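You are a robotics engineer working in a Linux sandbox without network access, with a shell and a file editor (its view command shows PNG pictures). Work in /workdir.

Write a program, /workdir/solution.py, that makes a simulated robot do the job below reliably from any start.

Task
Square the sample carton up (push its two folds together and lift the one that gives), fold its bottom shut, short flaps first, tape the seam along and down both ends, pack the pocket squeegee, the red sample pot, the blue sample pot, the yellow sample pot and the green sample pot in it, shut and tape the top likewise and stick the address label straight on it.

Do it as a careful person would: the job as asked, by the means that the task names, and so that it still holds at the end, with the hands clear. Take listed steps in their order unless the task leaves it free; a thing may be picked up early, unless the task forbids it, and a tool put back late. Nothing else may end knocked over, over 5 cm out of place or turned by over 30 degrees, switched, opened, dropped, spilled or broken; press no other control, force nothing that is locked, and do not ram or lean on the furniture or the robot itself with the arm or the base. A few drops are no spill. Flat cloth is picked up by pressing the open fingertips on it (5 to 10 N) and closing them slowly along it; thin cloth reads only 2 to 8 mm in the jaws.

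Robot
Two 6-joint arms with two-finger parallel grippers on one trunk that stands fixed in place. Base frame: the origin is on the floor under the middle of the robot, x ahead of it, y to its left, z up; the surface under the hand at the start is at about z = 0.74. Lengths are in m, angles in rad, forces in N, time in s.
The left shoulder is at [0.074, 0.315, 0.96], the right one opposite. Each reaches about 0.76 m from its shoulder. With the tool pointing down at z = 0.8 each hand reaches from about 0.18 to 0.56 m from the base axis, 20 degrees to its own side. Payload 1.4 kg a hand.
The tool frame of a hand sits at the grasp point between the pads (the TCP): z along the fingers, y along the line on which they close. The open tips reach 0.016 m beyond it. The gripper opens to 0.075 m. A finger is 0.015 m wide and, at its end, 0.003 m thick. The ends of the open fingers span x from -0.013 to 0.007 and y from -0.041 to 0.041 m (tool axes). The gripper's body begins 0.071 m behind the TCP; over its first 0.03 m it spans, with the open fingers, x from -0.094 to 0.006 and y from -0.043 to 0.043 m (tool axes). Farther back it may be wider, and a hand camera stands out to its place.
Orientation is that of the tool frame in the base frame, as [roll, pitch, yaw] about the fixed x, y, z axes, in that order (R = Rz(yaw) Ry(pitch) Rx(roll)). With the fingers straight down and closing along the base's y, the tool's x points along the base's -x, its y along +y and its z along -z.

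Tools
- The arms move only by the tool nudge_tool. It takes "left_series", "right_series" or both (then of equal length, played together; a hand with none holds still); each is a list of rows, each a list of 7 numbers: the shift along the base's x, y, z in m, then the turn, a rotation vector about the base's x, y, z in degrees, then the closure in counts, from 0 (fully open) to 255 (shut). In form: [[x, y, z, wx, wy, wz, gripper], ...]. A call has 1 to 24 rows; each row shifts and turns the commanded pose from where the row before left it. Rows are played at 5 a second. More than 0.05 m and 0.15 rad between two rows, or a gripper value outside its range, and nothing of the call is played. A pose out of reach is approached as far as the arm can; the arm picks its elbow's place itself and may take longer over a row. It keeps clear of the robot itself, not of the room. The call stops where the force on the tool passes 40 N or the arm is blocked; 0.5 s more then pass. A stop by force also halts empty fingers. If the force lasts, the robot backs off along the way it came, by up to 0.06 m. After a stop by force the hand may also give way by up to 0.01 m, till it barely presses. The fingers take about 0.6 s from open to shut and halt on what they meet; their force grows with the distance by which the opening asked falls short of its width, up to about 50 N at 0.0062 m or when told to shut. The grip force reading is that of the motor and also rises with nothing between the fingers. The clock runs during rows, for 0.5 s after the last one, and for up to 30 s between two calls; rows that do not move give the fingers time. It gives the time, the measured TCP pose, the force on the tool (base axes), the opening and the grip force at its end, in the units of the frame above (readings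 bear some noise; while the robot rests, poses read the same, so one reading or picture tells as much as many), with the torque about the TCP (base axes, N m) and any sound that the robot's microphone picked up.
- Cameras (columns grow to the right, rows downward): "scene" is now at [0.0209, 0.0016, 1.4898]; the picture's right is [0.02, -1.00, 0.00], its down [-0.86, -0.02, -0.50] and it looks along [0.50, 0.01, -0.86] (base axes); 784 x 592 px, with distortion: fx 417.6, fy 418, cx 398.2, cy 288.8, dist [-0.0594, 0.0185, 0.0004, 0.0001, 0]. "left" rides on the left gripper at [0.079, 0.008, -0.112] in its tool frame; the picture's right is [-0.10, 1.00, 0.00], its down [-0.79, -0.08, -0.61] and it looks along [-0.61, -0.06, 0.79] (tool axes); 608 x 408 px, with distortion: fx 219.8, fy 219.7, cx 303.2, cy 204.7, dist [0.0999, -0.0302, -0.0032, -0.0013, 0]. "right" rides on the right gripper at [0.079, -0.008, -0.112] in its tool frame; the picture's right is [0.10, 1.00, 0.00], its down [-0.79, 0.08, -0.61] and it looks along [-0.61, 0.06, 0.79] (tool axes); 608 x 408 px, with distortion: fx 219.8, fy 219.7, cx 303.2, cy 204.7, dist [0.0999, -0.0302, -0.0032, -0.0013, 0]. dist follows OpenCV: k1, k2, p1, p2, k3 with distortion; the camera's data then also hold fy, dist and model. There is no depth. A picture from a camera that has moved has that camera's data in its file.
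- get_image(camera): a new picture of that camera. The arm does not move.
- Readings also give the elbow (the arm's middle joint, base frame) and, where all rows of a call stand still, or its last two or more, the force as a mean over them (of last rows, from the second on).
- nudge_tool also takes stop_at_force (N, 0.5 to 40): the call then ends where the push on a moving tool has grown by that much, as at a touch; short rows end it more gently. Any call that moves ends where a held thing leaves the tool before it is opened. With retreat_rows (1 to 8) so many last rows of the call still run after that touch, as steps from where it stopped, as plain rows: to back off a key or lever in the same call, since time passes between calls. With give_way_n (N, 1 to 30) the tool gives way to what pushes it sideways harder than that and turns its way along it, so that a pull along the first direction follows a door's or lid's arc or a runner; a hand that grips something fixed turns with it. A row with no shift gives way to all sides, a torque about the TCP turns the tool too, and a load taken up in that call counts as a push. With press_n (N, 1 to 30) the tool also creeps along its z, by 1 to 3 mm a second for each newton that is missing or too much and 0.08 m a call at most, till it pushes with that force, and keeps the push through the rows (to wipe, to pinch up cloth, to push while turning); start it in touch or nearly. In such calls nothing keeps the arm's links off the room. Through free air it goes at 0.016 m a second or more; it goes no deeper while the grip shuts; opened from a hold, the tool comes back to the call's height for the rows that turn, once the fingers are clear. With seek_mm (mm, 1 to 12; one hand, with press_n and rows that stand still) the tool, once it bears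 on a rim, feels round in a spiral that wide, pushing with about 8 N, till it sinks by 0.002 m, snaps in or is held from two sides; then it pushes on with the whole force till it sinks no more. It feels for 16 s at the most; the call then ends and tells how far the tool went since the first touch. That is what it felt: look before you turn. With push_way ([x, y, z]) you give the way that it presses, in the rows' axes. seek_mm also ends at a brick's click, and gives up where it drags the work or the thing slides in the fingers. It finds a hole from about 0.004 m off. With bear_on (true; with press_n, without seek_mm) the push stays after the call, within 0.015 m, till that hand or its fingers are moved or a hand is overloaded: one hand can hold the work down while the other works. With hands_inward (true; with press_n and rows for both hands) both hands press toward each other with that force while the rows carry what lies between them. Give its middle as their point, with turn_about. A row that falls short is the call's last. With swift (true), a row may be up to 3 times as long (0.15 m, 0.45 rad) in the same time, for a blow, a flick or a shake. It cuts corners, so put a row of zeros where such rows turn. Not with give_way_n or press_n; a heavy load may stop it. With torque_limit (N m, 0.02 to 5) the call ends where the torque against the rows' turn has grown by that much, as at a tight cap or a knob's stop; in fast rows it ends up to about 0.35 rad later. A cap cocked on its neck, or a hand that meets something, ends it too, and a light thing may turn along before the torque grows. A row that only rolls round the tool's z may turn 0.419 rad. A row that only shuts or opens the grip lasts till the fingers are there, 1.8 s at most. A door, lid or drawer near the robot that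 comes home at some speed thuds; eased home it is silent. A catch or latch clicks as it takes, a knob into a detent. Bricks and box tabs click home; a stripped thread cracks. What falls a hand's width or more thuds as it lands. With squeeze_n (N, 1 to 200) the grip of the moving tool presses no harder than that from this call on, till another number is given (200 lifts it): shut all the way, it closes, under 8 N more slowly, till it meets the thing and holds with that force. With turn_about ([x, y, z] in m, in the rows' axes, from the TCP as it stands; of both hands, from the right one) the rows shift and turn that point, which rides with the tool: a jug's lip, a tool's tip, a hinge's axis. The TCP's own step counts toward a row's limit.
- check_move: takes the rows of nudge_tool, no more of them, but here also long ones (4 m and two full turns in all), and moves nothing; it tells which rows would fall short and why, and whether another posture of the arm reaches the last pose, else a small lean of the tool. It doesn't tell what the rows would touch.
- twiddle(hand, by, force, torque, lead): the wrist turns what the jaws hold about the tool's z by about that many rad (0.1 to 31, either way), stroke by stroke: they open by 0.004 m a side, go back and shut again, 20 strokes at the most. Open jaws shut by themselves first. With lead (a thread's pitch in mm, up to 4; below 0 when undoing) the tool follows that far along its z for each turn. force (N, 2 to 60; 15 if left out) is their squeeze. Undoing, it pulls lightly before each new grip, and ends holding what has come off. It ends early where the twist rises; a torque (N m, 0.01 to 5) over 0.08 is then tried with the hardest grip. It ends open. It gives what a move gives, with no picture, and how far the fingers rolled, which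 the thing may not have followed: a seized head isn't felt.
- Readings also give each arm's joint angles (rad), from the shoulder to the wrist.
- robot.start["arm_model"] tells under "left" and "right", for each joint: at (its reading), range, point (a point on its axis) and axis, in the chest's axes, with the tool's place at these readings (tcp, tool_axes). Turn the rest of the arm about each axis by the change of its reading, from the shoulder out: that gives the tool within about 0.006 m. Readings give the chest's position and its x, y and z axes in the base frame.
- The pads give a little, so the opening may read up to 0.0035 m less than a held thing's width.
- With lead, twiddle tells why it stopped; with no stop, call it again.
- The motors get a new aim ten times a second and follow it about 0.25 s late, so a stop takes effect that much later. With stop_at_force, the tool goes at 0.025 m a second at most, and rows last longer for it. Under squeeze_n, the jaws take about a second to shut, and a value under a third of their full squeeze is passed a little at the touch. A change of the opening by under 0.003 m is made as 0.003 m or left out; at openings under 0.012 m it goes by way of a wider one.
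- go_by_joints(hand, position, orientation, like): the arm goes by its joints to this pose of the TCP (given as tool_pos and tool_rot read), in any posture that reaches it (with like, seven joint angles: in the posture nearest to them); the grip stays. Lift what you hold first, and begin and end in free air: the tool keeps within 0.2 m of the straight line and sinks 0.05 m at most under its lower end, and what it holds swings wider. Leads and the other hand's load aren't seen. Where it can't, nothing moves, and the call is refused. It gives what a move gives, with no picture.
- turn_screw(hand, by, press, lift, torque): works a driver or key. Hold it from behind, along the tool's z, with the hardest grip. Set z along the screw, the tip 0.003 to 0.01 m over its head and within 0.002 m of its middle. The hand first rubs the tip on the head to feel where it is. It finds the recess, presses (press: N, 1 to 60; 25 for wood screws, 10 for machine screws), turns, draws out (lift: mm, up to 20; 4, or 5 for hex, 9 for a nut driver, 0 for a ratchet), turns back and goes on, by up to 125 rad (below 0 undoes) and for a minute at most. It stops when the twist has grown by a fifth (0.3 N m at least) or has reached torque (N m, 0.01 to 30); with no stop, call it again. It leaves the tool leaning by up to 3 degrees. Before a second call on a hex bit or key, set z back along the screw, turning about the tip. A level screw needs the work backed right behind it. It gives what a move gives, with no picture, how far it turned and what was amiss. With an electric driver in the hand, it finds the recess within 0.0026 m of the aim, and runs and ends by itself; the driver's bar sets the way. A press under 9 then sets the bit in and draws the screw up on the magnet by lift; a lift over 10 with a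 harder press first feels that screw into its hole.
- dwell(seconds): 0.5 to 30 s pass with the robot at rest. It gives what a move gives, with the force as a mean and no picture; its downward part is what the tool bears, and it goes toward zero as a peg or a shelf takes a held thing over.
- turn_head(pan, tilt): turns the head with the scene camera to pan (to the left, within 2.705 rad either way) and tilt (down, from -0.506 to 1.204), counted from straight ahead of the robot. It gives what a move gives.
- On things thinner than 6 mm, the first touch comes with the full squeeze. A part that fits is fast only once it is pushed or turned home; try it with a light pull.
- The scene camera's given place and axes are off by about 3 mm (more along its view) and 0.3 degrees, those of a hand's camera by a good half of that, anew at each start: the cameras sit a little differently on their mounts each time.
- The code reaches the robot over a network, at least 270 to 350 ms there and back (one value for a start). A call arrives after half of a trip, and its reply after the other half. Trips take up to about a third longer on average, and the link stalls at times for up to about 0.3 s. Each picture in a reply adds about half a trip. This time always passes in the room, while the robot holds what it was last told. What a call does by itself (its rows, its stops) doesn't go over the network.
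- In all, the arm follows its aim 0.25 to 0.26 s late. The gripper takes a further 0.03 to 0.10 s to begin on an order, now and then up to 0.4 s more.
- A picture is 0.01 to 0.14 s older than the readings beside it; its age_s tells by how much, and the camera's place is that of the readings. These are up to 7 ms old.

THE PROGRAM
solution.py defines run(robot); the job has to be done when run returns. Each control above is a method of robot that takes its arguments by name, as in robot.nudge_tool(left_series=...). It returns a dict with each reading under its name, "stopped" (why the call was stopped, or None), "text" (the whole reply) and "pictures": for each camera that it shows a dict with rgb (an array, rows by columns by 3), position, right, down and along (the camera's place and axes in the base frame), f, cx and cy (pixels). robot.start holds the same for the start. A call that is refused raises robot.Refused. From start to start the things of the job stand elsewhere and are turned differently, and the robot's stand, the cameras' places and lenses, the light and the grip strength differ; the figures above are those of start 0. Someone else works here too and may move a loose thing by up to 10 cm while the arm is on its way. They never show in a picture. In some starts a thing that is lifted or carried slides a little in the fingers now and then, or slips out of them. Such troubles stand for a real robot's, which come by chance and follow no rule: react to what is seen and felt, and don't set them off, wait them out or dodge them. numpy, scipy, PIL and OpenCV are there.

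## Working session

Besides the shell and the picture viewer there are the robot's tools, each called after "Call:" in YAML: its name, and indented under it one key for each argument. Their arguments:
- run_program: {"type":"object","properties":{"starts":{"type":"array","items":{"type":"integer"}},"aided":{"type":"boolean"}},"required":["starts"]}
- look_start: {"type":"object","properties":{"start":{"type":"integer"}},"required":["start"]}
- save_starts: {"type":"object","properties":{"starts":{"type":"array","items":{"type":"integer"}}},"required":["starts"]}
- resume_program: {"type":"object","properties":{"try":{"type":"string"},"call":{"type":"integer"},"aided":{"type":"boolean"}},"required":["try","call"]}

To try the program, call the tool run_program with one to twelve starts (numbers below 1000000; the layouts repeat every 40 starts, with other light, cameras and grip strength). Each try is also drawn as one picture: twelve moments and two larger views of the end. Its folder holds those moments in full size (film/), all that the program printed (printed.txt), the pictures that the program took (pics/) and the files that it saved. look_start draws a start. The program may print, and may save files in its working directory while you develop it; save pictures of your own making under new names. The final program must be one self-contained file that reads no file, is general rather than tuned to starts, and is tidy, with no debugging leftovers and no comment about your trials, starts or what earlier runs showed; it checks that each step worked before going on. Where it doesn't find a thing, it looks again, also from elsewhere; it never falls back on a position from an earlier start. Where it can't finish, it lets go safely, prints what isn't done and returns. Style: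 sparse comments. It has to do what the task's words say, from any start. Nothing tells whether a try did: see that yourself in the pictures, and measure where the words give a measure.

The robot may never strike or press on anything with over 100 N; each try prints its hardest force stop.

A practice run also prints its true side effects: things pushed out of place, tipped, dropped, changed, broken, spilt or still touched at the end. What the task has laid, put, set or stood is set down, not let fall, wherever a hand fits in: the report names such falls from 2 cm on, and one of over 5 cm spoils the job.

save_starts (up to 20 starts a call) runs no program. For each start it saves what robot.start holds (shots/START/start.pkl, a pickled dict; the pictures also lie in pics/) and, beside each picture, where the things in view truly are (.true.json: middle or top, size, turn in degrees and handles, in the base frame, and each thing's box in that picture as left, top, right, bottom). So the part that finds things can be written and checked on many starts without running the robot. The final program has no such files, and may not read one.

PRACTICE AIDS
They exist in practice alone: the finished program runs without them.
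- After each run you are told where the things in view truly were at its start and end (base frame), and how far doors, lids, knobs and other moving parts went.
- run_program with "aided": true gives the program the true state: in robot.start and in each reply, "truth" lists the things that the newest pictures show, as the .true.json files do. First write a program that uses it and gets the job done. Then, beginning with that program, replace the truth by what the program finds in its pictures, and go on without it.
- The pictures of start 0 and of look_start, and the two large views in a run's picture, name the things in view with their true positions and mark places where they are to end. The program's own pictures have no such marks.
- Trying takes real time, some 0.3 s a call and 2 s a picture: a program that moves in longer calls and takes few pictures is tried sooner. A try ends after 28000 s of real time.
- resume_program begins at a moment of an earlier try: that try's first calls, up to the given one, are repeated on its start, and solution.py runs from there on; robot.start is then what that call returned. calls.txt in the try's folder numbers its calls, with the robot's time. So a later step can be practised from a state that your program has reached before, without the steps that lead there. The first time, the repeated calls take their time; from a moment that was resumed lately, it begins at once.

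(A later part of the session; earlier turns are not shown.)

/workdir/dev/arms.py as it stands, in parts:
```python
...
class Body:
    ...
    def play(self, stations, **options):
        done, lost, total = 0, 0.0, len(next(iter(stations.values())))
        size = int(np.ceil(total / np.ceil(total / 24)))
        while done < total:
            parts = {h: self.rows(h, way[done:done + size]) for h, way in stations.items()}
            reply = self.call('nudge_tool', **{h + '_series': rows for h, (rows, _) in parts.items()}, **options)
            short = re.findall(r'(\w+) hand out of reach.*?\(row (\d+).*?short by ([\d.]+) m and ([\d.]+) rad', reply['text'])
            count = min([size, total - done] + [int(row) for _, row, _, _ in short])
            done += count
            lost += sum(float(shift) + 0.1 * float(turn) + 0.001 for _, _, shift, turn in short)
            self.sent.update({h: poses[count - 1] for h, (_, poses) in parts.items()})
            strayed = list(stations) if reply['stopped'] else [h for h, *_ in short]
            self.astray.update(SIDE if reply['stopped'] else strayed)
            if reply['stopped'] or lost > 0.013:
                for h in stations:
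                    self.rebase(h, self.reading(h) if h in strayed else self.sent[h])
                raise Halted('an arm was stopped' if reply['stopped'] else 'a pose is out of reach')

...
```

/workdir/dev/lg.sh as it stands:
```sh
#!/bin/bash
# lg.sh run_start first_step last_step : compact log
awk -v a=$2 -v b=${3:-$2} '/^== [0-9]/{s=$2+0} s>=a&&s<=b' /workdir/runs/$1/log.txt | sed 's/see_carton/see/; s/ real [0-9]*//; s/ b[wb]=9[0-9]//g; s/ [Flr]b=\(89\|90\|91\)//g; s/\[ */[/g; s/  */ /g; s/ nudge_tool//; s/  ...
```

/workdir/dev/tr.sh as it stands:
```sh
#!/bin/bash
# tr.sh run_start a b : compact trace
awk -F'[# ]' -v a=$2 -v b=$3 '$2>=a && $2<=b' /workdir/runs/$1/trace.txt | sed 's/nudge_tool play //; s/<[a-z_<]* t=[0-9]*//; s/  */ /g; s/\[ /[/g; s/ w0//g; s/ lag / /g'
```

Call:
run_program:
  starts: [77,72,64,75,78,79,73,59,40,62,50,55]
  aided: true

```text
start 77: the program ran to its end; ended at 2092 s after 868 calls; force stops 0; side effects: none; picture: runs/080_start77/film.png
truly, at the start (base frame, m): sample carton middle [0.428, -0.084, 0.742], turned -134.0 degrees; pocket squeegee middle [0.574, 0.19, 0.755], turned 91.0 degrees; sample carton inside top [0.396, -0.054, 0.818], turned -134.0 degrees; red sample pot middle [0.494, 0.15, 0.765], turned 76.0 degrees; blue sample pot middle [0.497, 0.236, 0.765], turned 85.0 degrees; yellow sample pot middle [0.409, 0.153, 0.765], turned 94.0 degrees; green sample pot middle [0.412, 0.239, 0.765], turned 103.0 degrees; address label middle [0.479, -0.485, 0.815], turned -90.0 degrees; sample carton back bottom flap middle [0.26, -0.131, 0.751], turned to 0.0 degrees (shut 90.0, open 0.0); sample carton back wall middle [0.324, -0.193, 0.751], turned to 178.0 degrees (shut 90.0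, open 0.0); sample carton front bottom flap middle [0.364, -0.023, 0.742], turned to 0.0 degrees (shut 90.0, open 0.0); sample carton left bottom flap middle [0.387, -0.004, 0.748], turned to 0.0 degrees (shut 90.0, open 0.0); sample carton left wall middle [0.449, -0.063, 0.748], turned to 2.0 degrees (shut 90.0, open 0.0); sample carton back top flap middle [0.388, -0.254, 0.751], turned to 0.0 degrees (shut 90.0, open 0.0); sample carton front top flap middle [0.492, -0.146, 0.742], turned to 0.0 degrees (shut 90.0, open 0.0); sample carton left top flap middle [0.51, -0.121, 0.748], turned to 0.0 degrees (shut 90.0, open 0.0)
truly, at the end (base frame, m): sample carton middle [0.489, -0.062, 0.792], turned -92.0 degrees; green sample pot middle [0.388, -0.133, 0.768], turned 14.0 degrees; address label middle [0.384, -0.062, 0.845], turned -2.0 degrees; red tape gun middle [0.405, -0.667, 0.769], turned 4.0 degrees; label feeder middle [0.505, -0.485, 0.777], turned -90.0 degrees; sample carton right wall middle [0.41, -0.17, 0.792], turned to 87.5 degrees (shut 90.0, open 0.0); sample carton right top flap middle [0.409, -0.132, 0.839], turned to 89.9 degrees (shut 90.0, open 0.0)
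truly, parts that move: sample carton back bottom flap turns from 90 (shut) to 0 (open) degrees: 0 at the start, 0 to 90.4 on the way, 90.2 at the end; sample carton back wall turns from 90 (shut) to 0 (open) degrees: 178 at the start, 45 to 178 on the way, 92.5 at the end; sample carton front bottom flap turns from 90 (shut) to 0 (open) degrees: 0 at the start, -0.3 to 90.4 on the way, 90 at the end; sample carton left bottom flap turns from 90 (shut) to 0 (open) degrees: 0 at the start, 0 to 151 on the way, 89.7 at the end; sample carton left wall turns from 90 (shut) to 0 (open) degrees: 2 at the start, 2 to 135 on the way, 87.5 at the end; sample carton back top flap turns from 90 (shut) to 0 (open) degrees: 0 at the start, -22.7 to 90.4 on the way, 90.2 at the end; sample carton front top flap turns from 90 (shut) to 0 (open) degrees: 0 at the start, -13.2 to 90.4 on the way, 90.2 at the end; sample carton left top flap turns from 90 (shut) to 0 (open) degrees: 0 at the start, -45.3 to 152.1 on the way, 92.4 at the end

start 72: the simulator could not run this start; take another

start 64: the program ran to its end; ended at 2425 s after 1020 calls; force stops 0; side effects: none; picture: runs/080_start64/film.png
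truly, at the start (base frame, m): sample carton middle [0.419, -0.033, 0.742], turned -105.0 degrees; pocket squeegee middle [0.396, 0.248, 0.755], turned 41.0 degrees; sample carton inside top [0.376, -0.021, 0.818], turned -105.0 degrees; red sample pot middle [0.314, 0.284, 0.765], turned 26.0 degrees; blue sample pot middle [0.382, 0.337, 0.765], turned 35.0 degrees; yellow sample pot middle [0.262, 0.351, 0.765], turned 44.0 degrees; green sample pot middle [0.33, 0.404, 0.765], turned 53.0 degrees; address label middle [0.494, -0.381, 0.815], turned -86.0 degrees; goods tray middle [0.348, 0.31, 0.746], turned 38.0 degrees; red tape gun middle [0.376, -0.551, 0.769], turned 13.0 degrees; label feeder middle [0.519, -0.379, 0.777], turned -86.0 degrees; sample carton right wall middle [0.372, -0.207, 0.744], turned to 2.0 degrees (shut 90.0, open 0.0); sample carton right bottom flap middle [0.29, -0.185, 0.744], turned to -0.0 degrees (shut 90.0, open 0.0); sample carton back wall middle [0.38, -0.178, 0.751], turned to 178.0 degrees (shut 90.0, open 0.0); sample carton right top flap middle [0.454, -0.229, 0.744], turned to -0.0 degrees (shut 90.0, open 0.0); sample carton left bottom flap middle [0.345, 0.018, 0.748], turned to 0.0 degrees (shut 90.0, open 0.0)
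truly, at the end (base frame, m): green sample pot middle [0.386, -0.129, 0.768], turned -117.0 degrees; address label middle [0.385, -0.06, 0.845], turned -1.0 degrees; red tape gun middle [0.381, -0.553, 0.769], turned 14.0 degrees; goods tray middle [0.348, 0.31, 0.746], turned 38.0 degrees; label feeder middle [0.519, -0.379, 0.777], turned -86.0 degrees; sample carton right wall middle [0.408, -0.168, 0.792], turned to 88.6 degrees (shut 90.0, open 0.0); sample carton right top flap middle [0.409, -0.129, 0.839], turned to 89.9 degrees (shut 90.0, open 0.0)
truly, parts that move: sample carton right wall turns from 90 (shut) to 0 (open) degrees: 2 at the start, 2 to 135 on the way, 88.6 at the end; sample carton right bottom flap turns from 90 (shut) to 0 (open) degrees: -0 at the start, -0 to 150.8 on the way, 89.7 at the end; sample carton back wall turns from 90 (shut) to 0 (open) degrees: 178 at the start, 45 to 178 on the way, 91.4 at the end; sample carton right top flap turns from 90 (shut) to 0 (open) degrees: -0 at the start, -50.1 to 129.9 on the way, 89.9 at the end; sample carton left bottom flap turns from 90 (shut) to 0 (open) degrees: 0 at the start, 0 to 151.2 on the way, 89.8 at the end; sample carton back bottom flap turns from 90 (shut) to 0 (open) degrees: 0 at the start, -2 to 90.5 on the way, 90.2 at the end; sample carton front bottom flap turns from 90 (shut) to 0 (open) degrees: 0 at the start, -1.9 to 90.5 on the way, 90 at the end; sample carton left wall turns from 90 (shut) to 0 (open) degrees: 2 at the start, 2 to 135 on the way, 88.6 at the end

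start 75: the program ran to its end; ended at 2119 s after 894 calls; force stops 0; side effects: none; picture: runs/080_start75/film.png
truly, at the start (base frame, m): sample carton middle [0.479, 0.014, 0.742], turned -89.0 degrees; pocket squeegee middle [0.471, 0.241, 0.755], turned 61.0 degrees; sample carton inside top [0.435, 0.013, 0.818], turned -89.0 degrees; red sample pot middle [0.381, 0.247, 0.765], turned 46.0 degrees; blue sample pot middle [0.427, 0.319, 0.765], turned 55.0 degrees; yellow sample pot middle [0.309, 0.292, 0.765], turned 64.0 degrees; green sample pot middle [0.355, 0.365, 0.765], turned 73.0 degrees; address label middle [0.534, -0.333, 0.815], turned -84.0 degrees; red tape gun middle [0.457, -0.481, 0.769], turned -4.0 degrees; label feeder middle [0.559, -0.33, 0.777], turned -84.0 degrees; sample carton right bottom flap middle [0.397, -0.167, 0.744], turned to -0.0 degrees (shut 90.0, open 0.0); sample carton back bottom flap middle [0.393, -0.137, 0.751], turned to 0.0 degrees (shut 90.0, open 0.0); sample carton back wall middle [0.481, -0.136, 0.751], turned to 178.0 degrees (shut 90.0, open 0.0); goods tray middle [0.404, 0.283, 0.746], turned 58.0 degrees; sample carton back top flap middle [0.57, -0.135, 0.751], turned to 0.0 degrees (shut 90.0, open 0.0)
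truly, at the end (base frame, m): sample carton middle [0.489, -0.064, 0.792], turned -92.0 degrees; green sample pot middle [0.384, -0.135, 0.768], turned -37.0 degrees; address label middle [0.386, -0.059, 0.845], turned -2.0 degrees; red tape gun middle [0.462, -0.482, 0.769], turned -3.0 degrees; goods tray middle [0.404, 0.283, 0.746], turned 58.0 degrees; label feeder middle [0.56, -0.33, 0.777], turned -84.0 degrees; sample carton right top flap middle [0.408, -0.132, 0.839], turned to 89.9 degrees (shut 90.0, open 0.0)
truly, parts that move: sample carton right bottom flap turns from 90 (shut) to 0 (open) degrees: -0 at the start, -0 to 150 on the way, 89.7 at the end; sample carton back bottom flap turns from 90 (shut) to 0 (open) degrees: 0 at the start, 0 to 90.4 on the way, 90 at the end; sample carton back wall turns from 90 (shut) to 0 (open) degrees: 178 at the start, 45 to 178 on the way, 91.9 at the end; sample carton back top flap turns from 90 (shut) to 0 (open) degrees: 0 at the start, -23.6 to 90.4 on the way, 90.2 at the end; sample carton front bottom flap turns from 90 (shut) to 0 (open) degrees: 0 at the start, -0.3 to 90.4 on the way, 90 at the end; sample carton left bottom flap turns from 90 (shut) to 0 (open) degrees: 0 at the start, 0 to 149.2 on the way, 89.7 at the end; sample carton left wall turns from 90 (shut) to 0 (open) degrees: 2 at the start, 2 to 135 on the way, 88.1 at the end; sample carton left top flap turns from 90 (shut) to 0 (open) degrees: 0 at the start, -50.6 to 150.1 on the way, 91.1 at the end

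start 78: the program ran to its end; ended at 2267 s after 915 calls; force stops 0; side effects: none; picture: runs/080_start78/film.png
truly, at the start (base frame, m): sample carton middle [0.39, 0.06, 0.742], turned -90.0 degrees; pocket squeegee middle [0.498, 0.356, 0.755], turned 85.0 degrees; sample carton inside top [0.345, 0.06, 0.818], turned -90.0 degrees; red sample pot middle [0.414, 0.324, 0.765], turned 70.0 degrees; blue sample pot middle [0.426, 0.41, 0.765], turned 79.0 degrees; yellow sample pot middle [0.33, 0.336, 0.765], turned 88.0 degrees; green sample pot middle [0.342, 0.422, 0.765], turned 97.0 degrees; address label middle [0.534, -0.3, 0.815], turned -90.0 degrees; red tape gun middle [0.4, -0.43, 0.769], turned 10.0 degrees; goods tray middle [0.42, 0.367, 0.746], turned 82.0 degrees; label feeder middle [0.56, -0.3, 0.777], turned -90.0 degrees; sample carton right bottom flap middle [0.305, -0.12, 0.744], turned to -0.0 degrees (shut 90.0, open 0.0); sample carton right wall middle [0.39, -0.12, 0.744], turned to 2.0 degrees (shut 90.0, open 0.0); sample carton back bottom flap middle [0.301, -0.09, 0.751], turned to 0.0 degrees (shut 90.0, open 0.0); sample carton back wall middle [0.39, -0.09, 0.751], turned to 178.0 degrees (shut 90.0, open 0.0); sample carton left bottom flap middle [0.305, 0.09, 0.748], turned to 0.0 degrees (shut 90.0, open 0.0)
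truly, at the end (base frame, m): sample carton middle [0.488, -0.067, 0.792], turned -93.0 degrees; green sample pot middle [0.382, -0.135, 0.768], turned -34.0 degrees; address label middle [0.384, -0.062, 0.845], turned -4.0 degrees; red tape gun middle [0.405, -0.438, 0.769], turned 23.0 degrees; goods tray middle [0.42, 0.367, 0.746], turned 82.0 degrees; label feeder middle [0.561, -0.3, 0.777], turned -90.0 degrees; sample carton right wall middle [0.406, -0.17, 0.792], turned to 89.8 degrees (shut 90.0, open 0.0); sample carton right top flap middle [0.408, -0.132, 0.839], turned to 89.9 degrees (shut 90.0, open 0.0)
truly, parts that move: sample carton right bottom flap turns from 90 (shut) to 0 (open) degrees: -0 at the start, -0.1 to 149.3 on the way, 89.7 at the end; sample carton right wall turns from 90 (shut) to 0 (open) degrees: 2 at the start, 2 to 135 on the way, 89.8 at the end; sample carton back bottom flap turns from 90 (shut) to 0 (open) degrees: 0 at the start, 0 to 90.4 on the way, 90.2 at the end; sample carton back wall turns from 90 (shut) to 0 (open) degrees: 178 at the start, 45 to 178 on the way, 90.2 at the end; sample carton left bottom flap turns from 90 (shut) to 0 (open) degrees: 0 at the start, 0 to 149.5 on the way, 89.7 at the end; sample carton left wall turns from 90 (shut) to 0 (open) degrees: 2 at the start, 2 to 135 on the way, 89.8 at the end; sample carton front bottom flap turns from 90 (shut) to 0 (open) degrees: 0 at the start, -0.5 to 90.4 on the way, 90 at the end; sample carton front top flap turns from 90 (shut) to 0 (open) degrees: 0 at the start, -12.1 to 90.4 on the way, 90.2 at the end

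start 79: the program ran to its end; ended at 2087 s after 869 calls; force stops 0; side effects: none; picture: runs/080_start79/film.png
truly, at the start (base frame, m): sample carton middle [0.466, -0.115, 0.742], turned -61.0 degrees; pocket squeegee middle [0.49, 0.309, 0.755], turned -154.0 degrees; sample carton inside top [0.427, -0.136, 0.818], turned -61.0 degrees; red sample pot middle [0.561, 0.253, 0.765], turned -169.0 degrees; blue sample pot middle [0.481, 0.219, 0.765], turned -160.0 degrees; yellow sample pot middle [0.594, 0.174, 0.765], turned -151.0 degrees; green sample pot middle [0.515, 0.141, 0.765], turned -142.0 degrees; address label middle [0.584, -0.442, 0.815], turned -79.0 degrees; sample carton left bottom flap middle [0.377, -0.13, 0.748], turned to 0.0 degrees (shut 90.0, open 0.0); sample carton front bottom flap middle [0.388, -0.158, 0.742], turned to 0.0 degrees (shut 90.0, open 0.0); sample carton left wall middle [0.451, -0.088, 0.748], turned to 2.0 degrees (shut 90.0, open 0.0); sample carton back bottom flap middle [0.461, -0.289, 0.751], turned to 0.0 degrees (shut 90.0, open 0.0); sample carton left top flap middle [0.525, -0.047, 0.748], turned to 0.0 degrees (shut 90.0, open 0.0); sample carton front top flap middle [0.543, -0.071, 0.742], turned to 0.0 degrees (shut 90.0, open 0.0); sample carton back wall middle [0.539, -0.245, 0.751], turned to 178.0 degrees (shut 90.0, open 0.0); sample carton back top flap middle [0.616, -0.202, 0.751], turned to 0.0 degrees (shut 90.0, open 0.0)
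truly, at the end (base frame, m): sample carton middle [0.483, -0.059, 0.792], turned -91.0 degrees; yellow sample pot middle [0.452, -0.133, 0.768], turned 143.0 degrees; green sample pot middle [0.381, -0.13, 0.768], turned 148.0 degrees; address label middle [0.378, -0.064, 0.845], turned -1.0 degrees; red tape gun middle [0.499, -0.623, 0.769], turned 22.0 degrees; label feeder middle [0.61, -0.437, 0.777], turned -79.0 degrees; sample carton right wall middle [0.404, -0.167, 0.792], turned to 87.9 degrees (shut 90.0, open 0.0); sample carton right top flap middle [0.403, -0.129, 0.839], turned to 89.9 degrees (shut 90.0, open 0.0); goods tray middle [0.521, 0.236, 0.746], turned -157.0 degrees
truly, parts that move: sample carton left bottom flap turns from 90 (shut) to 0 (open) degrees: 0 at the start, 0 to 150.1 on the way, 89.7 at the end; sample carton front bottom flap turns from 90 (shut) to 0 (open) degrees: 0 at the start, -1.2 to 90.4 on the way, 90 at the end; sample carton left wall turns from 90 (shut) to 0 (open) degrees: 2 at the start, 2 to 135 on the way, 87.9 at the end; sample carton back bottom flap turns from 90 (shut) to 0 (open) degrees: 0 at the start, -1.5 to 90.4 on the way, 90.1 at the end; sample carton left top flap turns from 90 (shut) to 0 (open) degrees: 0 at the start, -49.7 to 151.2 on the way, 91.8 at the end; sample carton front top flap turns from 90 (shut) to 0 (open) degrees: 0 at the start, -14.1 to 90.4 on the way, 90.2 at the end; sample carton back wall turns from 90 (shut) to 0 (open) degrees: 178 at the start, 45 to 178 on the way, 92.1 at the end; sample carton back top flap turns from 90 (shut) to 0 (open) degrees: 0 at the start, -23.2 to 90.4 on the way, 90.2 at the end

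start 73: the program ran to its end; ended at 2258 s after 913 calls; force stops 0; side effects: none; picture: runs/080_start73/film.png
truly, at the start (base frame, m): sample carton middle [0.341, 0.063, 0.742], turned -62.0 degrees; pocket squeegee middle [0.373, 0.374, 0.755], turned -53.0 degrees; sample carton inside top [0.301, 0.043, 0.818], turned -62.0 degrees; red sample pot middle [0.414, 0.454, 0.765], turned -68.0 degrees; blue sample pot middle [0.463, 0.382, 0.765], turned -59.0 degrees; yellow sample pot middle [0.485, 0.501, 0.765], turned -50.0 degrees; green sample pot middle [0.533, 0.43, 0.765], turned -41.0 degrees; address label middle [0.451, -0.274, 0.815], turned -87.0 degrees; red tape gun middle [0.366, -0.466, 0.769], turned -8.0 degrees; goods tray middle [0.439, 0.418, 0.746], turned -56.0 degrees; label feeder middle [0.477, -0.272, 0.777], turned -87.0 degrees; sample carton right bottom flap middle [0.349, -0.135, 0.744], turned to -0.0 degrees (shut 90.0, open 0.0); sample carton back bottom flap middle [0.331, -0.11, 0.751], turned to 0.0 degrees (shut 90.0, open 0.0); sample carton right wall middle [0.424, -0.096, 0.744], turned to 2.0 degrees (shut 90.0, open 0.0); sample carton back wall middle [0.41, -0.069, 0.751], turned to 178.0 degrees (shut 90.0, open 0.0); sample carton left top flap middle [0.402, 0.129, 0.748], turned to 0.0 degrees (shut 90.0, open 0.0)
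truly, at the end (base frame, m): green sample pot middle [0.337, -0.113, 0.768], turned -150.0 degrees; address label middle [0.343, -0.039, 0.845], turned -2.0 degrees; red tape gun middle [0.377, -0.465, 0.769], turned -8.0 degrees; goods tray middle [0.439, 0.418, 0.746], turned -56.0 degrees; label feeder middle [0.478, -0.272, 0.777], turned -88.0 degrees; sample carton right wall middle [0.36, -0.147, 0.792], turned to 88.9 degrees (shut 90.0, open 0.0); sample carton right top flap middle [0.361, -0.109, 0.839], turned to 90.0 degrees (shut 90.0, open 0.0)
truly, parts that move: sample carton right bottom flap turns from 90 (shut) to 0 (open) degrees: -0 at the start, -0 to 150.8 on the way, 89.7 at the end; sample carton back bottom flap turns from 90 (shut) to 0 (open) degrees: 0 at the start, 0 to 90.4 on the way, 90 at the end; sample carton right wall turns from 90 (shut) to 0 (open) degrees: 2 at the start, 2 to 135 on the way, 88.9 at the end; sample carton back wall turns from 90 (shut) to 0 (open) degrees: 178 at the start, 45 to 178 on the way, 91.1 at the end; sample carton left top flap turns from 90 (shut) to 0 (open) degrees: 0 at the start, -43.2 to 150.6 on the way, 91.4 at the end; sample carton left wall turns from 90 (shut) to 0 (open) degrees: 2 at the start, 2 to 135 on the way, 88.9 at the end; sample carton front bottom flap turns from 90 (shut) to 0 (open) degrees: 0 at the start, -0.1 to 90.4 on the way, 90 at the end; sample carton left bottom flap turns from 90 (shut) to 0 (open) degrees: 0 at the start, 0 to 148.9 on the way, 89.7 at the end

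start 59: the program ran to its end; ended at 2229 s after 899 calls; force stops 0; side effects: none; picture: runs/080_start59/film.png
truly, at the start (base frame, m): sample carton middle [0.347, -0.058, 0.742], turned -110.0 degrees; pocket squeegee middle [0.364, 0.306, 0.755], turned 166.0 degrees; sample carton inside top [0.305, -0.043, 0.818], turned -110.0 degrees; red sample pot middle [0.382, 0.218, 0.765], turned 151.0 degrees; blue sample pot middle [0.3, 0.243, 0.765], turned 160.0 degrees; yellow sample pot middle [0.358, 0.137, 0.765], turned 169.0 degrees; green sample pot middle [0.276, 0.161, 0.765], turned 178.0 degrees; address label middle [0.484, -0.4, 0.815], turned -90.0 degrees; goods tray middle [0.341, 0.231, 0.746], turned 163.0 degrees; sample carton left bottom flap middle [0.277, -0.001, 0.748], turned to 0.0 degrees (shut 90.0, open 0.0); sample carton front bottom flap middle [0.263, -0.028, 0.742], turned to 0.0 degrees (shut 90.0, open 0.0); sample carton left wall middle [0.357, -0.03, 0.748], turned to 2.0 degrees (shut 90.0, open 0.0); sample carton back bottom flap middle [0.212, -0.169, 0.751], turned to 0.0 degrees (shut 90.0, open 0.0); sample carton back wall middle [0.296, -0.199, 0.751], turned to 178.0 degrees (shut 90.0, open 0.0); sample carton left top flap middle [0.437, -0.058, 0.748], turned to 0.0 degrees (shut 90.0, open 0.0); sample carton front top flap middle [0.43, -0.088, 0.742], turned to 0.0 degrees (shut 90.0, open 0.0)
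truly, at the end (base frame, m): sample carton middle [0.488, -0.063, 0.792], turned -92.0 degrees; green sample pot middle [0.384, -0.136, 0.768], turned 149.0 degrees; address label middle [0.382, -0.059, 0.845], turned -2.0 degrees; red tape gun middle [0.366, -0.547, 0.769], turned 14.0 degrees; label feeder middle [0.51, -0.4, 0.777], turned -90.0 degrees; goods tray middle [0.341, 0.231, 0.746], turned 163.0 degrees; sample carton right wall middle [0.407, -0.169, 0.792], turned to 87.8 degrees (shut 90.0, open 0.0); sample carton right top flap middle [0.407, -0.131, 0.839], turned to 89.9 degrees (shut 90.0, open 0.0)
truly, parts that move: sample carton left bottom flap turns from 90 (shut) to 0 (open) degrees: 0 at the start, 0 to 151 on the way, 89.7 at the end; sample carton front bottom flap turns from 90 (shut) to 0 (open) degrees: 0 at the start, -0.9 to 90.4 on the way, 90 at the end; sample carton left wall turns from 90 (shut) to 0 (open) degrees: 2 at the start, 2 to 135 on the way, 87.8 at the end; sample carton back bottom flap turns from 90 (shut) to 0 (open) degrees: 0 at the start, 0 to 90.4 on the way, 90.2 at the end; sample carton back wall turns from 90 (shut) to 0 (open) degrees: 178 at the start, 45 to 178 on the way, 92.2 at the end; sample carton left top flap turns from 90 (shut) to 0 (open) degrees: 0 at the start, -46.2 to 151 on the way, 91.6 at the end; sample carton front top flap turns from 90 (shut) to 0 (open) degrees: 0 at the start, -13.2 to 90.4 on the way, 90.2 at the end; sample carton back top flap turns from 90 (shut) to 0 (open) degrees: 0 at the start, -21.8 to 90.4 on the way, 90.2 at the end

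start 40: the program ran to its end; ended at 2197 s after 916 calls; force stops 0; side effects: none; picture: runs/080_start40/film.png
truly, at the start (base frame, m): sample carton middle [0.377, -0.039, 0.742], turned -111.0 degrees; pocket squeegee middle [0.518, 0.367, 0.755], turned 152.0 degrees; sample carton inside top [0.336, -0.023, 0.818], turned -111.0 degrees; red sample pot middle [0.514, 0.278, 0.765], turned 137.0 degrees; blue sample pot middle [0.44, 0.322, 0.765], turned 146.0 degrees; yellow sample pot middle [0.471, 0.205, 0.765], turned 155.0 degrees; green sample pot middle [0.397, 0.248, 0.765], turned 164.0 degrees; address label middle [0.484, -0.4, 0.815], turned -90.0 degrees; sample carton back wall middle [0.324, -0.179, 0.751], turned to 178.0 degrees (shut 90.0, open 0.0); sample carton left wall middle [0.388, -0.011, 0.748], turned to 2.0 degrees (shut 90.0, open 0.0); sample carton front bottom flap middle [0.294, -0.007, 0.742], turned to 0.0 degrees (shut 90.0, open 0.0); sample carton back bottom flap middle [0.241, -0.147, 0.751], turned to 0.0 degrees (shut 90.0, open 0.0); sample carton left bottom flap middle [0.309, 0.02, 0.748], turned to 0.0 degrees (shut 90.0, open 0.0); sample carton front top flap middle [0.46, -0.071, 0.742], turned to 0.0 degrees (shut 90.0, open 0.0); sample carton back top flap middle [0.407, -0.211, 0.751], turned to 0.0 degrees (shut 90.0, open 0.0); sample carton left top flap middle [0.468, -0.041, 0.748], turned to 0.0 degrees (shut 90.0, open 0.0)
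truly, at the end (base frame, m): sample carton middle [0.485, -0.064, 0.792], turned -95.0 degrees; green sample pot middle [0.379, -0.129, 0.768], turned 71.0 degrees; address label middle [0.376, -0.056, 0.845], turned -4.0 degrees; red tape gun middle [0.348, -0.544, 0.769], turned 3.0 degrees; label feeder middle [0.51, -0.4, 0.777], turned -90.0 degrees; goods tray middle [0.477, 0.3, 0.746], turned 149.0 degrees; sample carton right wall middle [0.399, -0.167, 0.792], turned to 87.5 degrees (shut 90.0, open 0.0); sample carton right top flap middle [0.4, -0.129, 0.839], turned to 89.9 degrees (shut 90.0, open 0.0)
truly, parts that move: sample carton back wall turns from 90 (shut) to 0 (open) degrees: 178 at the start, 45 to 178 on the way, 92.5 at the end; sample carton left wall turns from 90 (shut) to 0 (open) degrees: 2 at the start, 2 to 135 on the way, 87.4 at the end; sample carton front bottom flap turns from 90 (shut) to 0 (open) degrees: 0 at the start, -0.4 to 90.4 on the way, 90 at the end; sample carton back bottom flap turns from 90 (shut) to 0 (open) degrees: 0 at the start, 0 to 90.5 on the way, 90.2 at the end; sample carton left bottom flap turns from 90 (shut) to 0 (open) degrees: 0 at the start, 0 to 151.9 on the way, 89.7 at the end; sample carton front top flap turns from 90 (shut) to 0 (open) degrees: 0 at the start, -13.8 to 90.4 on the way, 90.2 at the end; sample carton back top flap turns from 90 (shut) to 0 (open) degrees: 0 at the start, -21.5 to 90.4 on the way, 90.2 at the end; sample carton left top flap turns from 90 (shut) to 0 (open) degrees: 0 at the start, -46.1 to 151.6 on the way, 92 at the end

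start 62: the simulator could not run this start; take another

start 50: the simulator could not run this start; take another

start 55: the program ran to its end; ended at 2247 s after 928 calls; force stops 0; side effects: none; picture: runs/080_start55/film.png
truly, at the start (base frame, m): sample carton middle [0.43, -0.096, 0.742], turned -76.0 degrees; pocket squeegee middle [0.379, 0.1, 0.755], turned 17.0 degrees; sample carton inside top [0.387, -0.107, 0.818], turned -76.0 degrees; red sample pot middle [0.319, 0.166, 0.765], turned 2.0 degrees; blue sample pot middle [0.402, 0.187, 0.765], turned 11.0 degrees; yellow sample pot middle [0.298, 0.249, 0.765], turned 20.0 degrees; green sample pot middle [0.382, 0.269, 0.765], turned 29.0 degrees; address label middle [0.498, -0.423, 0.815], turned -93.0 degrees; sample carton left bottom flap middle [0.341, -0.087, 0.748], turned to 0.0 degrees (shut 90.0, open 0.0); sample carton front bottom flap middle [0.344, -0.117, 0.742], turned to 0.0 degrees (shut 90.0, open 0.0); goods tray middle [0.36, 0.177, 0.746], turned 14.0 degrees; sample carton left wall middle [0.423, -0.067, 0.748], turned to 2.0 degrees (shut 90.0, open 0.0); sample carton back bottom flap middle [0.38, -0.263, 0.751], turned to 0.0 degrees (shut 90.0, open 0.0); sample carton back wall middle [0.466, -0.242, 0.751], turned to 178.0 degrees (shut 90.0, open 0.0); sample carton left top flap middle [0.506, -0.047, 0.748], turned to 0.0 degrees (shut 90.0, open 0.0); sample carton front top flap middle [0.517, -0.075, 0.742], turned to 0.0 degrees (shut 90.0, open 0.0)
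truly, at the end (base frame, m): sample carton middle [0.489, -0.095, 0.792], turned -93.0 degrees; sample carton inside top [0.412, -0.091, 0.748], turned -93.0 degrees; green sample pot middle [0.385, -0.165, 0.768], turned -62.0 degrees; address label middle [0.383, -0.09, 0.845], turned -3.0 degrees; red tape gun middle [0.405, -0.627, 0.769], turned 20.0 degrees; label feeder middle [0.524, -0.424, 0.777], turned -93.0 degrees; sample carton right wall middle [0.407, -0.201, 0.792], turned to 87.5 degrees (shut 90.0, open 0.0); sample carton right top flap middle [0.407, -0.163, 0.839], turned to 89.9 degrees (shut 90.0, open 0.0); goods tray middle [0.36, 0.177, 0.746], turned 14.0 degrees
truly, parts that move: sample carton left bottom flap turns from 90 (shut) to 0 (open) degrees: 0 at the start, 0 to 149.7 on the way, 89.7 at the end; sample carton front bottom flap turns from 90 (shut) to 0 (open) degrees: 0 at the start, -0.7 to 90.3 on the way, 90 at the end; sample carton left wall turns from 90 (shut) to 0 (open) degrees: 2 at the start, 2 to 135 on the way, 87.5 at the end; sample carton back bottom flap turns from 90 (shut) to 0 (open) degrees: 0 at the start, 0 to 90.4 on the way, 90 at the end; sample carton back wall turns from 90 (shut) to 0 (open) degrees: 178 at the start, 45 to 178 on the way, 92.5 at the end; sample carton left top flap turns from 90 (shut) to 0 (open) degrees: 0 at the start, -46.1 to 150.2 on the way, 91.2 at the end; sample carton front top flap turns from 90 (shut) to 0 (open) degrees: 0 at the start, -14.8 to 90.3 on the way, 90.2 at the end; sample carton back top flap turns from 90 (shut) to 0 (open) degrees: 0 at the start, -22.9 to 90.3 on the way, 90.2 at the end
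```

```bash
cd /workdir/runs; for d in 080_*; do echo "$d $(grep -c '^== end' $d/log.txt 2>/dev/null)"; grep -h "\*\*\|stopped\|leant\|thud\|meet\|NOT FOUND\|failed\|!! route" $d/log.txt 2>/dev/null | sed 's/ nudge_tool//; s/ hand out of reach, approached as far as the arm can//' | cut -c1-150 | head -8; done
```

```text
080_start40 1
  ** #677 TROUBLE a long flap is blocked crease<fold_far<fold_long<attempt
080_start50 0
080_start55 1
080_start59 1
080_start62 0
080_start64 1
  ** #152 TROUBLE the carton slipped from the hands convey<roll_over<turn_bottom_up<attempt
  ** roll is 0
  #592 ['stopped in row 4 (left hand): the held thing left the tool; the commanded pose is now the measured one']
  ** #592 TROUBLE an arm was stopped play<move<rise<pick<pack<attempt
080_start72 0
080_start73 1
080_start75 1
080_start77 1
080_start78 1
080_start79 1
```

```bash
cd /workdir/dev; ls ../runs/080_start72 ../runs/080_start50 2>&1 | head; set -f; W=130 ./lg.sh 080_start40 13 14; ./tr.sh 080_start40 665 677 | cut -c1-130; W=130 ./lg.sh 080_start64 2 2
```

```text
../runs/080_start50:
log.txt
pics
printed.txt
solution.py
state_0.pkl
state_1.pkl
state_2.pkl
trace.txt
v
== 13 fold the short top flaps call 621 t=1480
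 arranged [383 -7 -76.9] need 23 stand 37 clamp 27
 #638 see [381 -8 -76.5 89.3 -5 -27 -5 -24] 0.76 | T lt=-25 rt=-24
 arranged [381 -8 -76.5] need 50 stand 36 clamp 23
 #650 see [372 -9 -76.5 89.3 -5 81 -5 88] 0.77 | T 
== 14 fold the long top flaps call 650 t=1575
 #664 see [432 -56 -54.4 89.3 -11 88 34 88] 0.71 | T bt=-10
 arranged [432 -56 -54.4] need 5 stand 33 clamp 12
 ** #677 TROUBLE a long flap is blocked crease<fold_far<fold_long<attempt
 #683 see [440 -52 -58.2 89.3 -11 88 30 88] 0.78 | T bt=-10
 #697 see [427 -61 -55.3 89.3 -11 88 30 88] 0.83 | T bt=-10
 arranged [427 -61 -55.3] need 5 stand 39 clamp 7
 #725 see [422 -62 -53.5 89.3 -8 88 47 88] 0.79 | T bt=-10
 arranged [422 -62 -53.5] need 10 stand 42 clamp 6
 #756 see [424 -62 -53.7 89.3 51 88 54 88] 0.86 | T 
#665 begin 
#666 begin | l [516 320 995] [-6 369 21] 66d F [0 0 1] | r [444 -327 965] [-17 -171 23] 25d F [2 -2 1] 
#667 begin | l [522 -45 975] [0 4 1] 1d F [-6 1 -2] | r [462 -159 942] [1 -2 0] 1d F [-2 0 -1] 
#669 descend | l [526 -48 928] [3 0 23] 3d F [1 0 2] | r [462 -158 873] [1 -2 1] 1d F [-4 0 0] 
#670 descend | l [525 -50 927] [3 -2 22] 3d F [2 2 5] | r [460 -158 872] [0 -2 -1] 0d F [-1 -1 1] 
#671 descend | l [525 -51 926] [3 -2 21] 4d F [-2 3 7] | r [460 -155 872] [-1 1 0] 0d F [5 -1 0] 
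#672 fold_far | l [525 -51 926] [3 -2 21] 4d F [-1 2 7] | r [459 -156 851] [-2 1 0] 1d F [2 -1 2] 
#673 fold_far | l [525 -51 926] [3 -2 21] 4d F [-1 1 7] | r [458 -157 843] [-2 -1 -5] 1d F [-4 0 8] 
#674 fold_far | l [525 -51 925] [3 -2 21] 3d F [-2 2 8] | r [453 -154 833] [-7 3 -13] 2d F [5 1 14] 
#675 crease | l [471 -83 890] [-38 -25 -11] 7d F [0 -3 7] | r [456 -148 831] [-4 8 -15] 2d F [-6 1 12] 
#676 fold_far | l [472 -84 900] [1 -1 10] 2d F [-4 2 0] | r [454 -144 837] [-2 4 6] 2d F [1 0 2] 
#677 fold_far | l [472 -84 900] [1 -1 10] 2d F [-2 2 0] | r [454 -144 837] [-2 4 6] 2d F [1 1 2] 
== 2 turn it bottom up call 129 t=310
 #143 see [409 -107 -89.8 89.9 0 0 0 0] 0.75 | T [414 -84 815] -88.8 bw=108
 arranged [409 -107 -89.8] need 15 stand 10 clamp 50
 ** #152 TROUBLE the carton slipped from the hands convey<roll_over<turn_bottom_up<attempt
 ** roll is 0
 #157 see [390 -59 -94.3 77.9 0 0 0 0] 0.77 | T rw=76
 #183 see [382 -76 -93.3 93.2 0 0 0 0] 0.90 | T rw=93
 #197 see [382 -80 -93.2 89.5 0 0 0 0] 0.90 | T rw=90
 #211 see [410 -94 -89.5 89.5 0 0 0 0] 0.84 | T rw=86
 arranged [410 -94 -89.5] need 13 stand 12 clamp 54
 #229 see [366 -40 -86.3 84.1 0 0 0 0] 0.75 | T rw=84
```

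```bash
cd /workdir/dev && cat build.sh && ./build.sh final && wc /workdir/solution.py
```

```text
#!/bin/bash
# build.sh [run step [stop]] : development build ; build.sh final
cd /workdir/dev; P="kin.py cam.py arms.py see.py find.py room.py poses.py job.py pack.py"
if [ "$1" = final ]; then cat $P > ../solution.py; else cat $P dbg.py > ../solution.py
[ -n "$2" ] && [ "$1" != - ] && { R=$(basename $(ls -d ../runs/$1* | head -1)); echo "RESUME = '$R', $2" >> ../solution.py; grep -h "^== $2 \|^== end" ../runs/$R/log.txt; }
[ -n "$3" ] && echo "STOP = $3" >> ../solution.py; [ -n "$4" ] && cat $4 >> ../solution.py; fi; python3 -m py_compile ../solution.py
  2513  15591 123052 /workdir/solution.py
```

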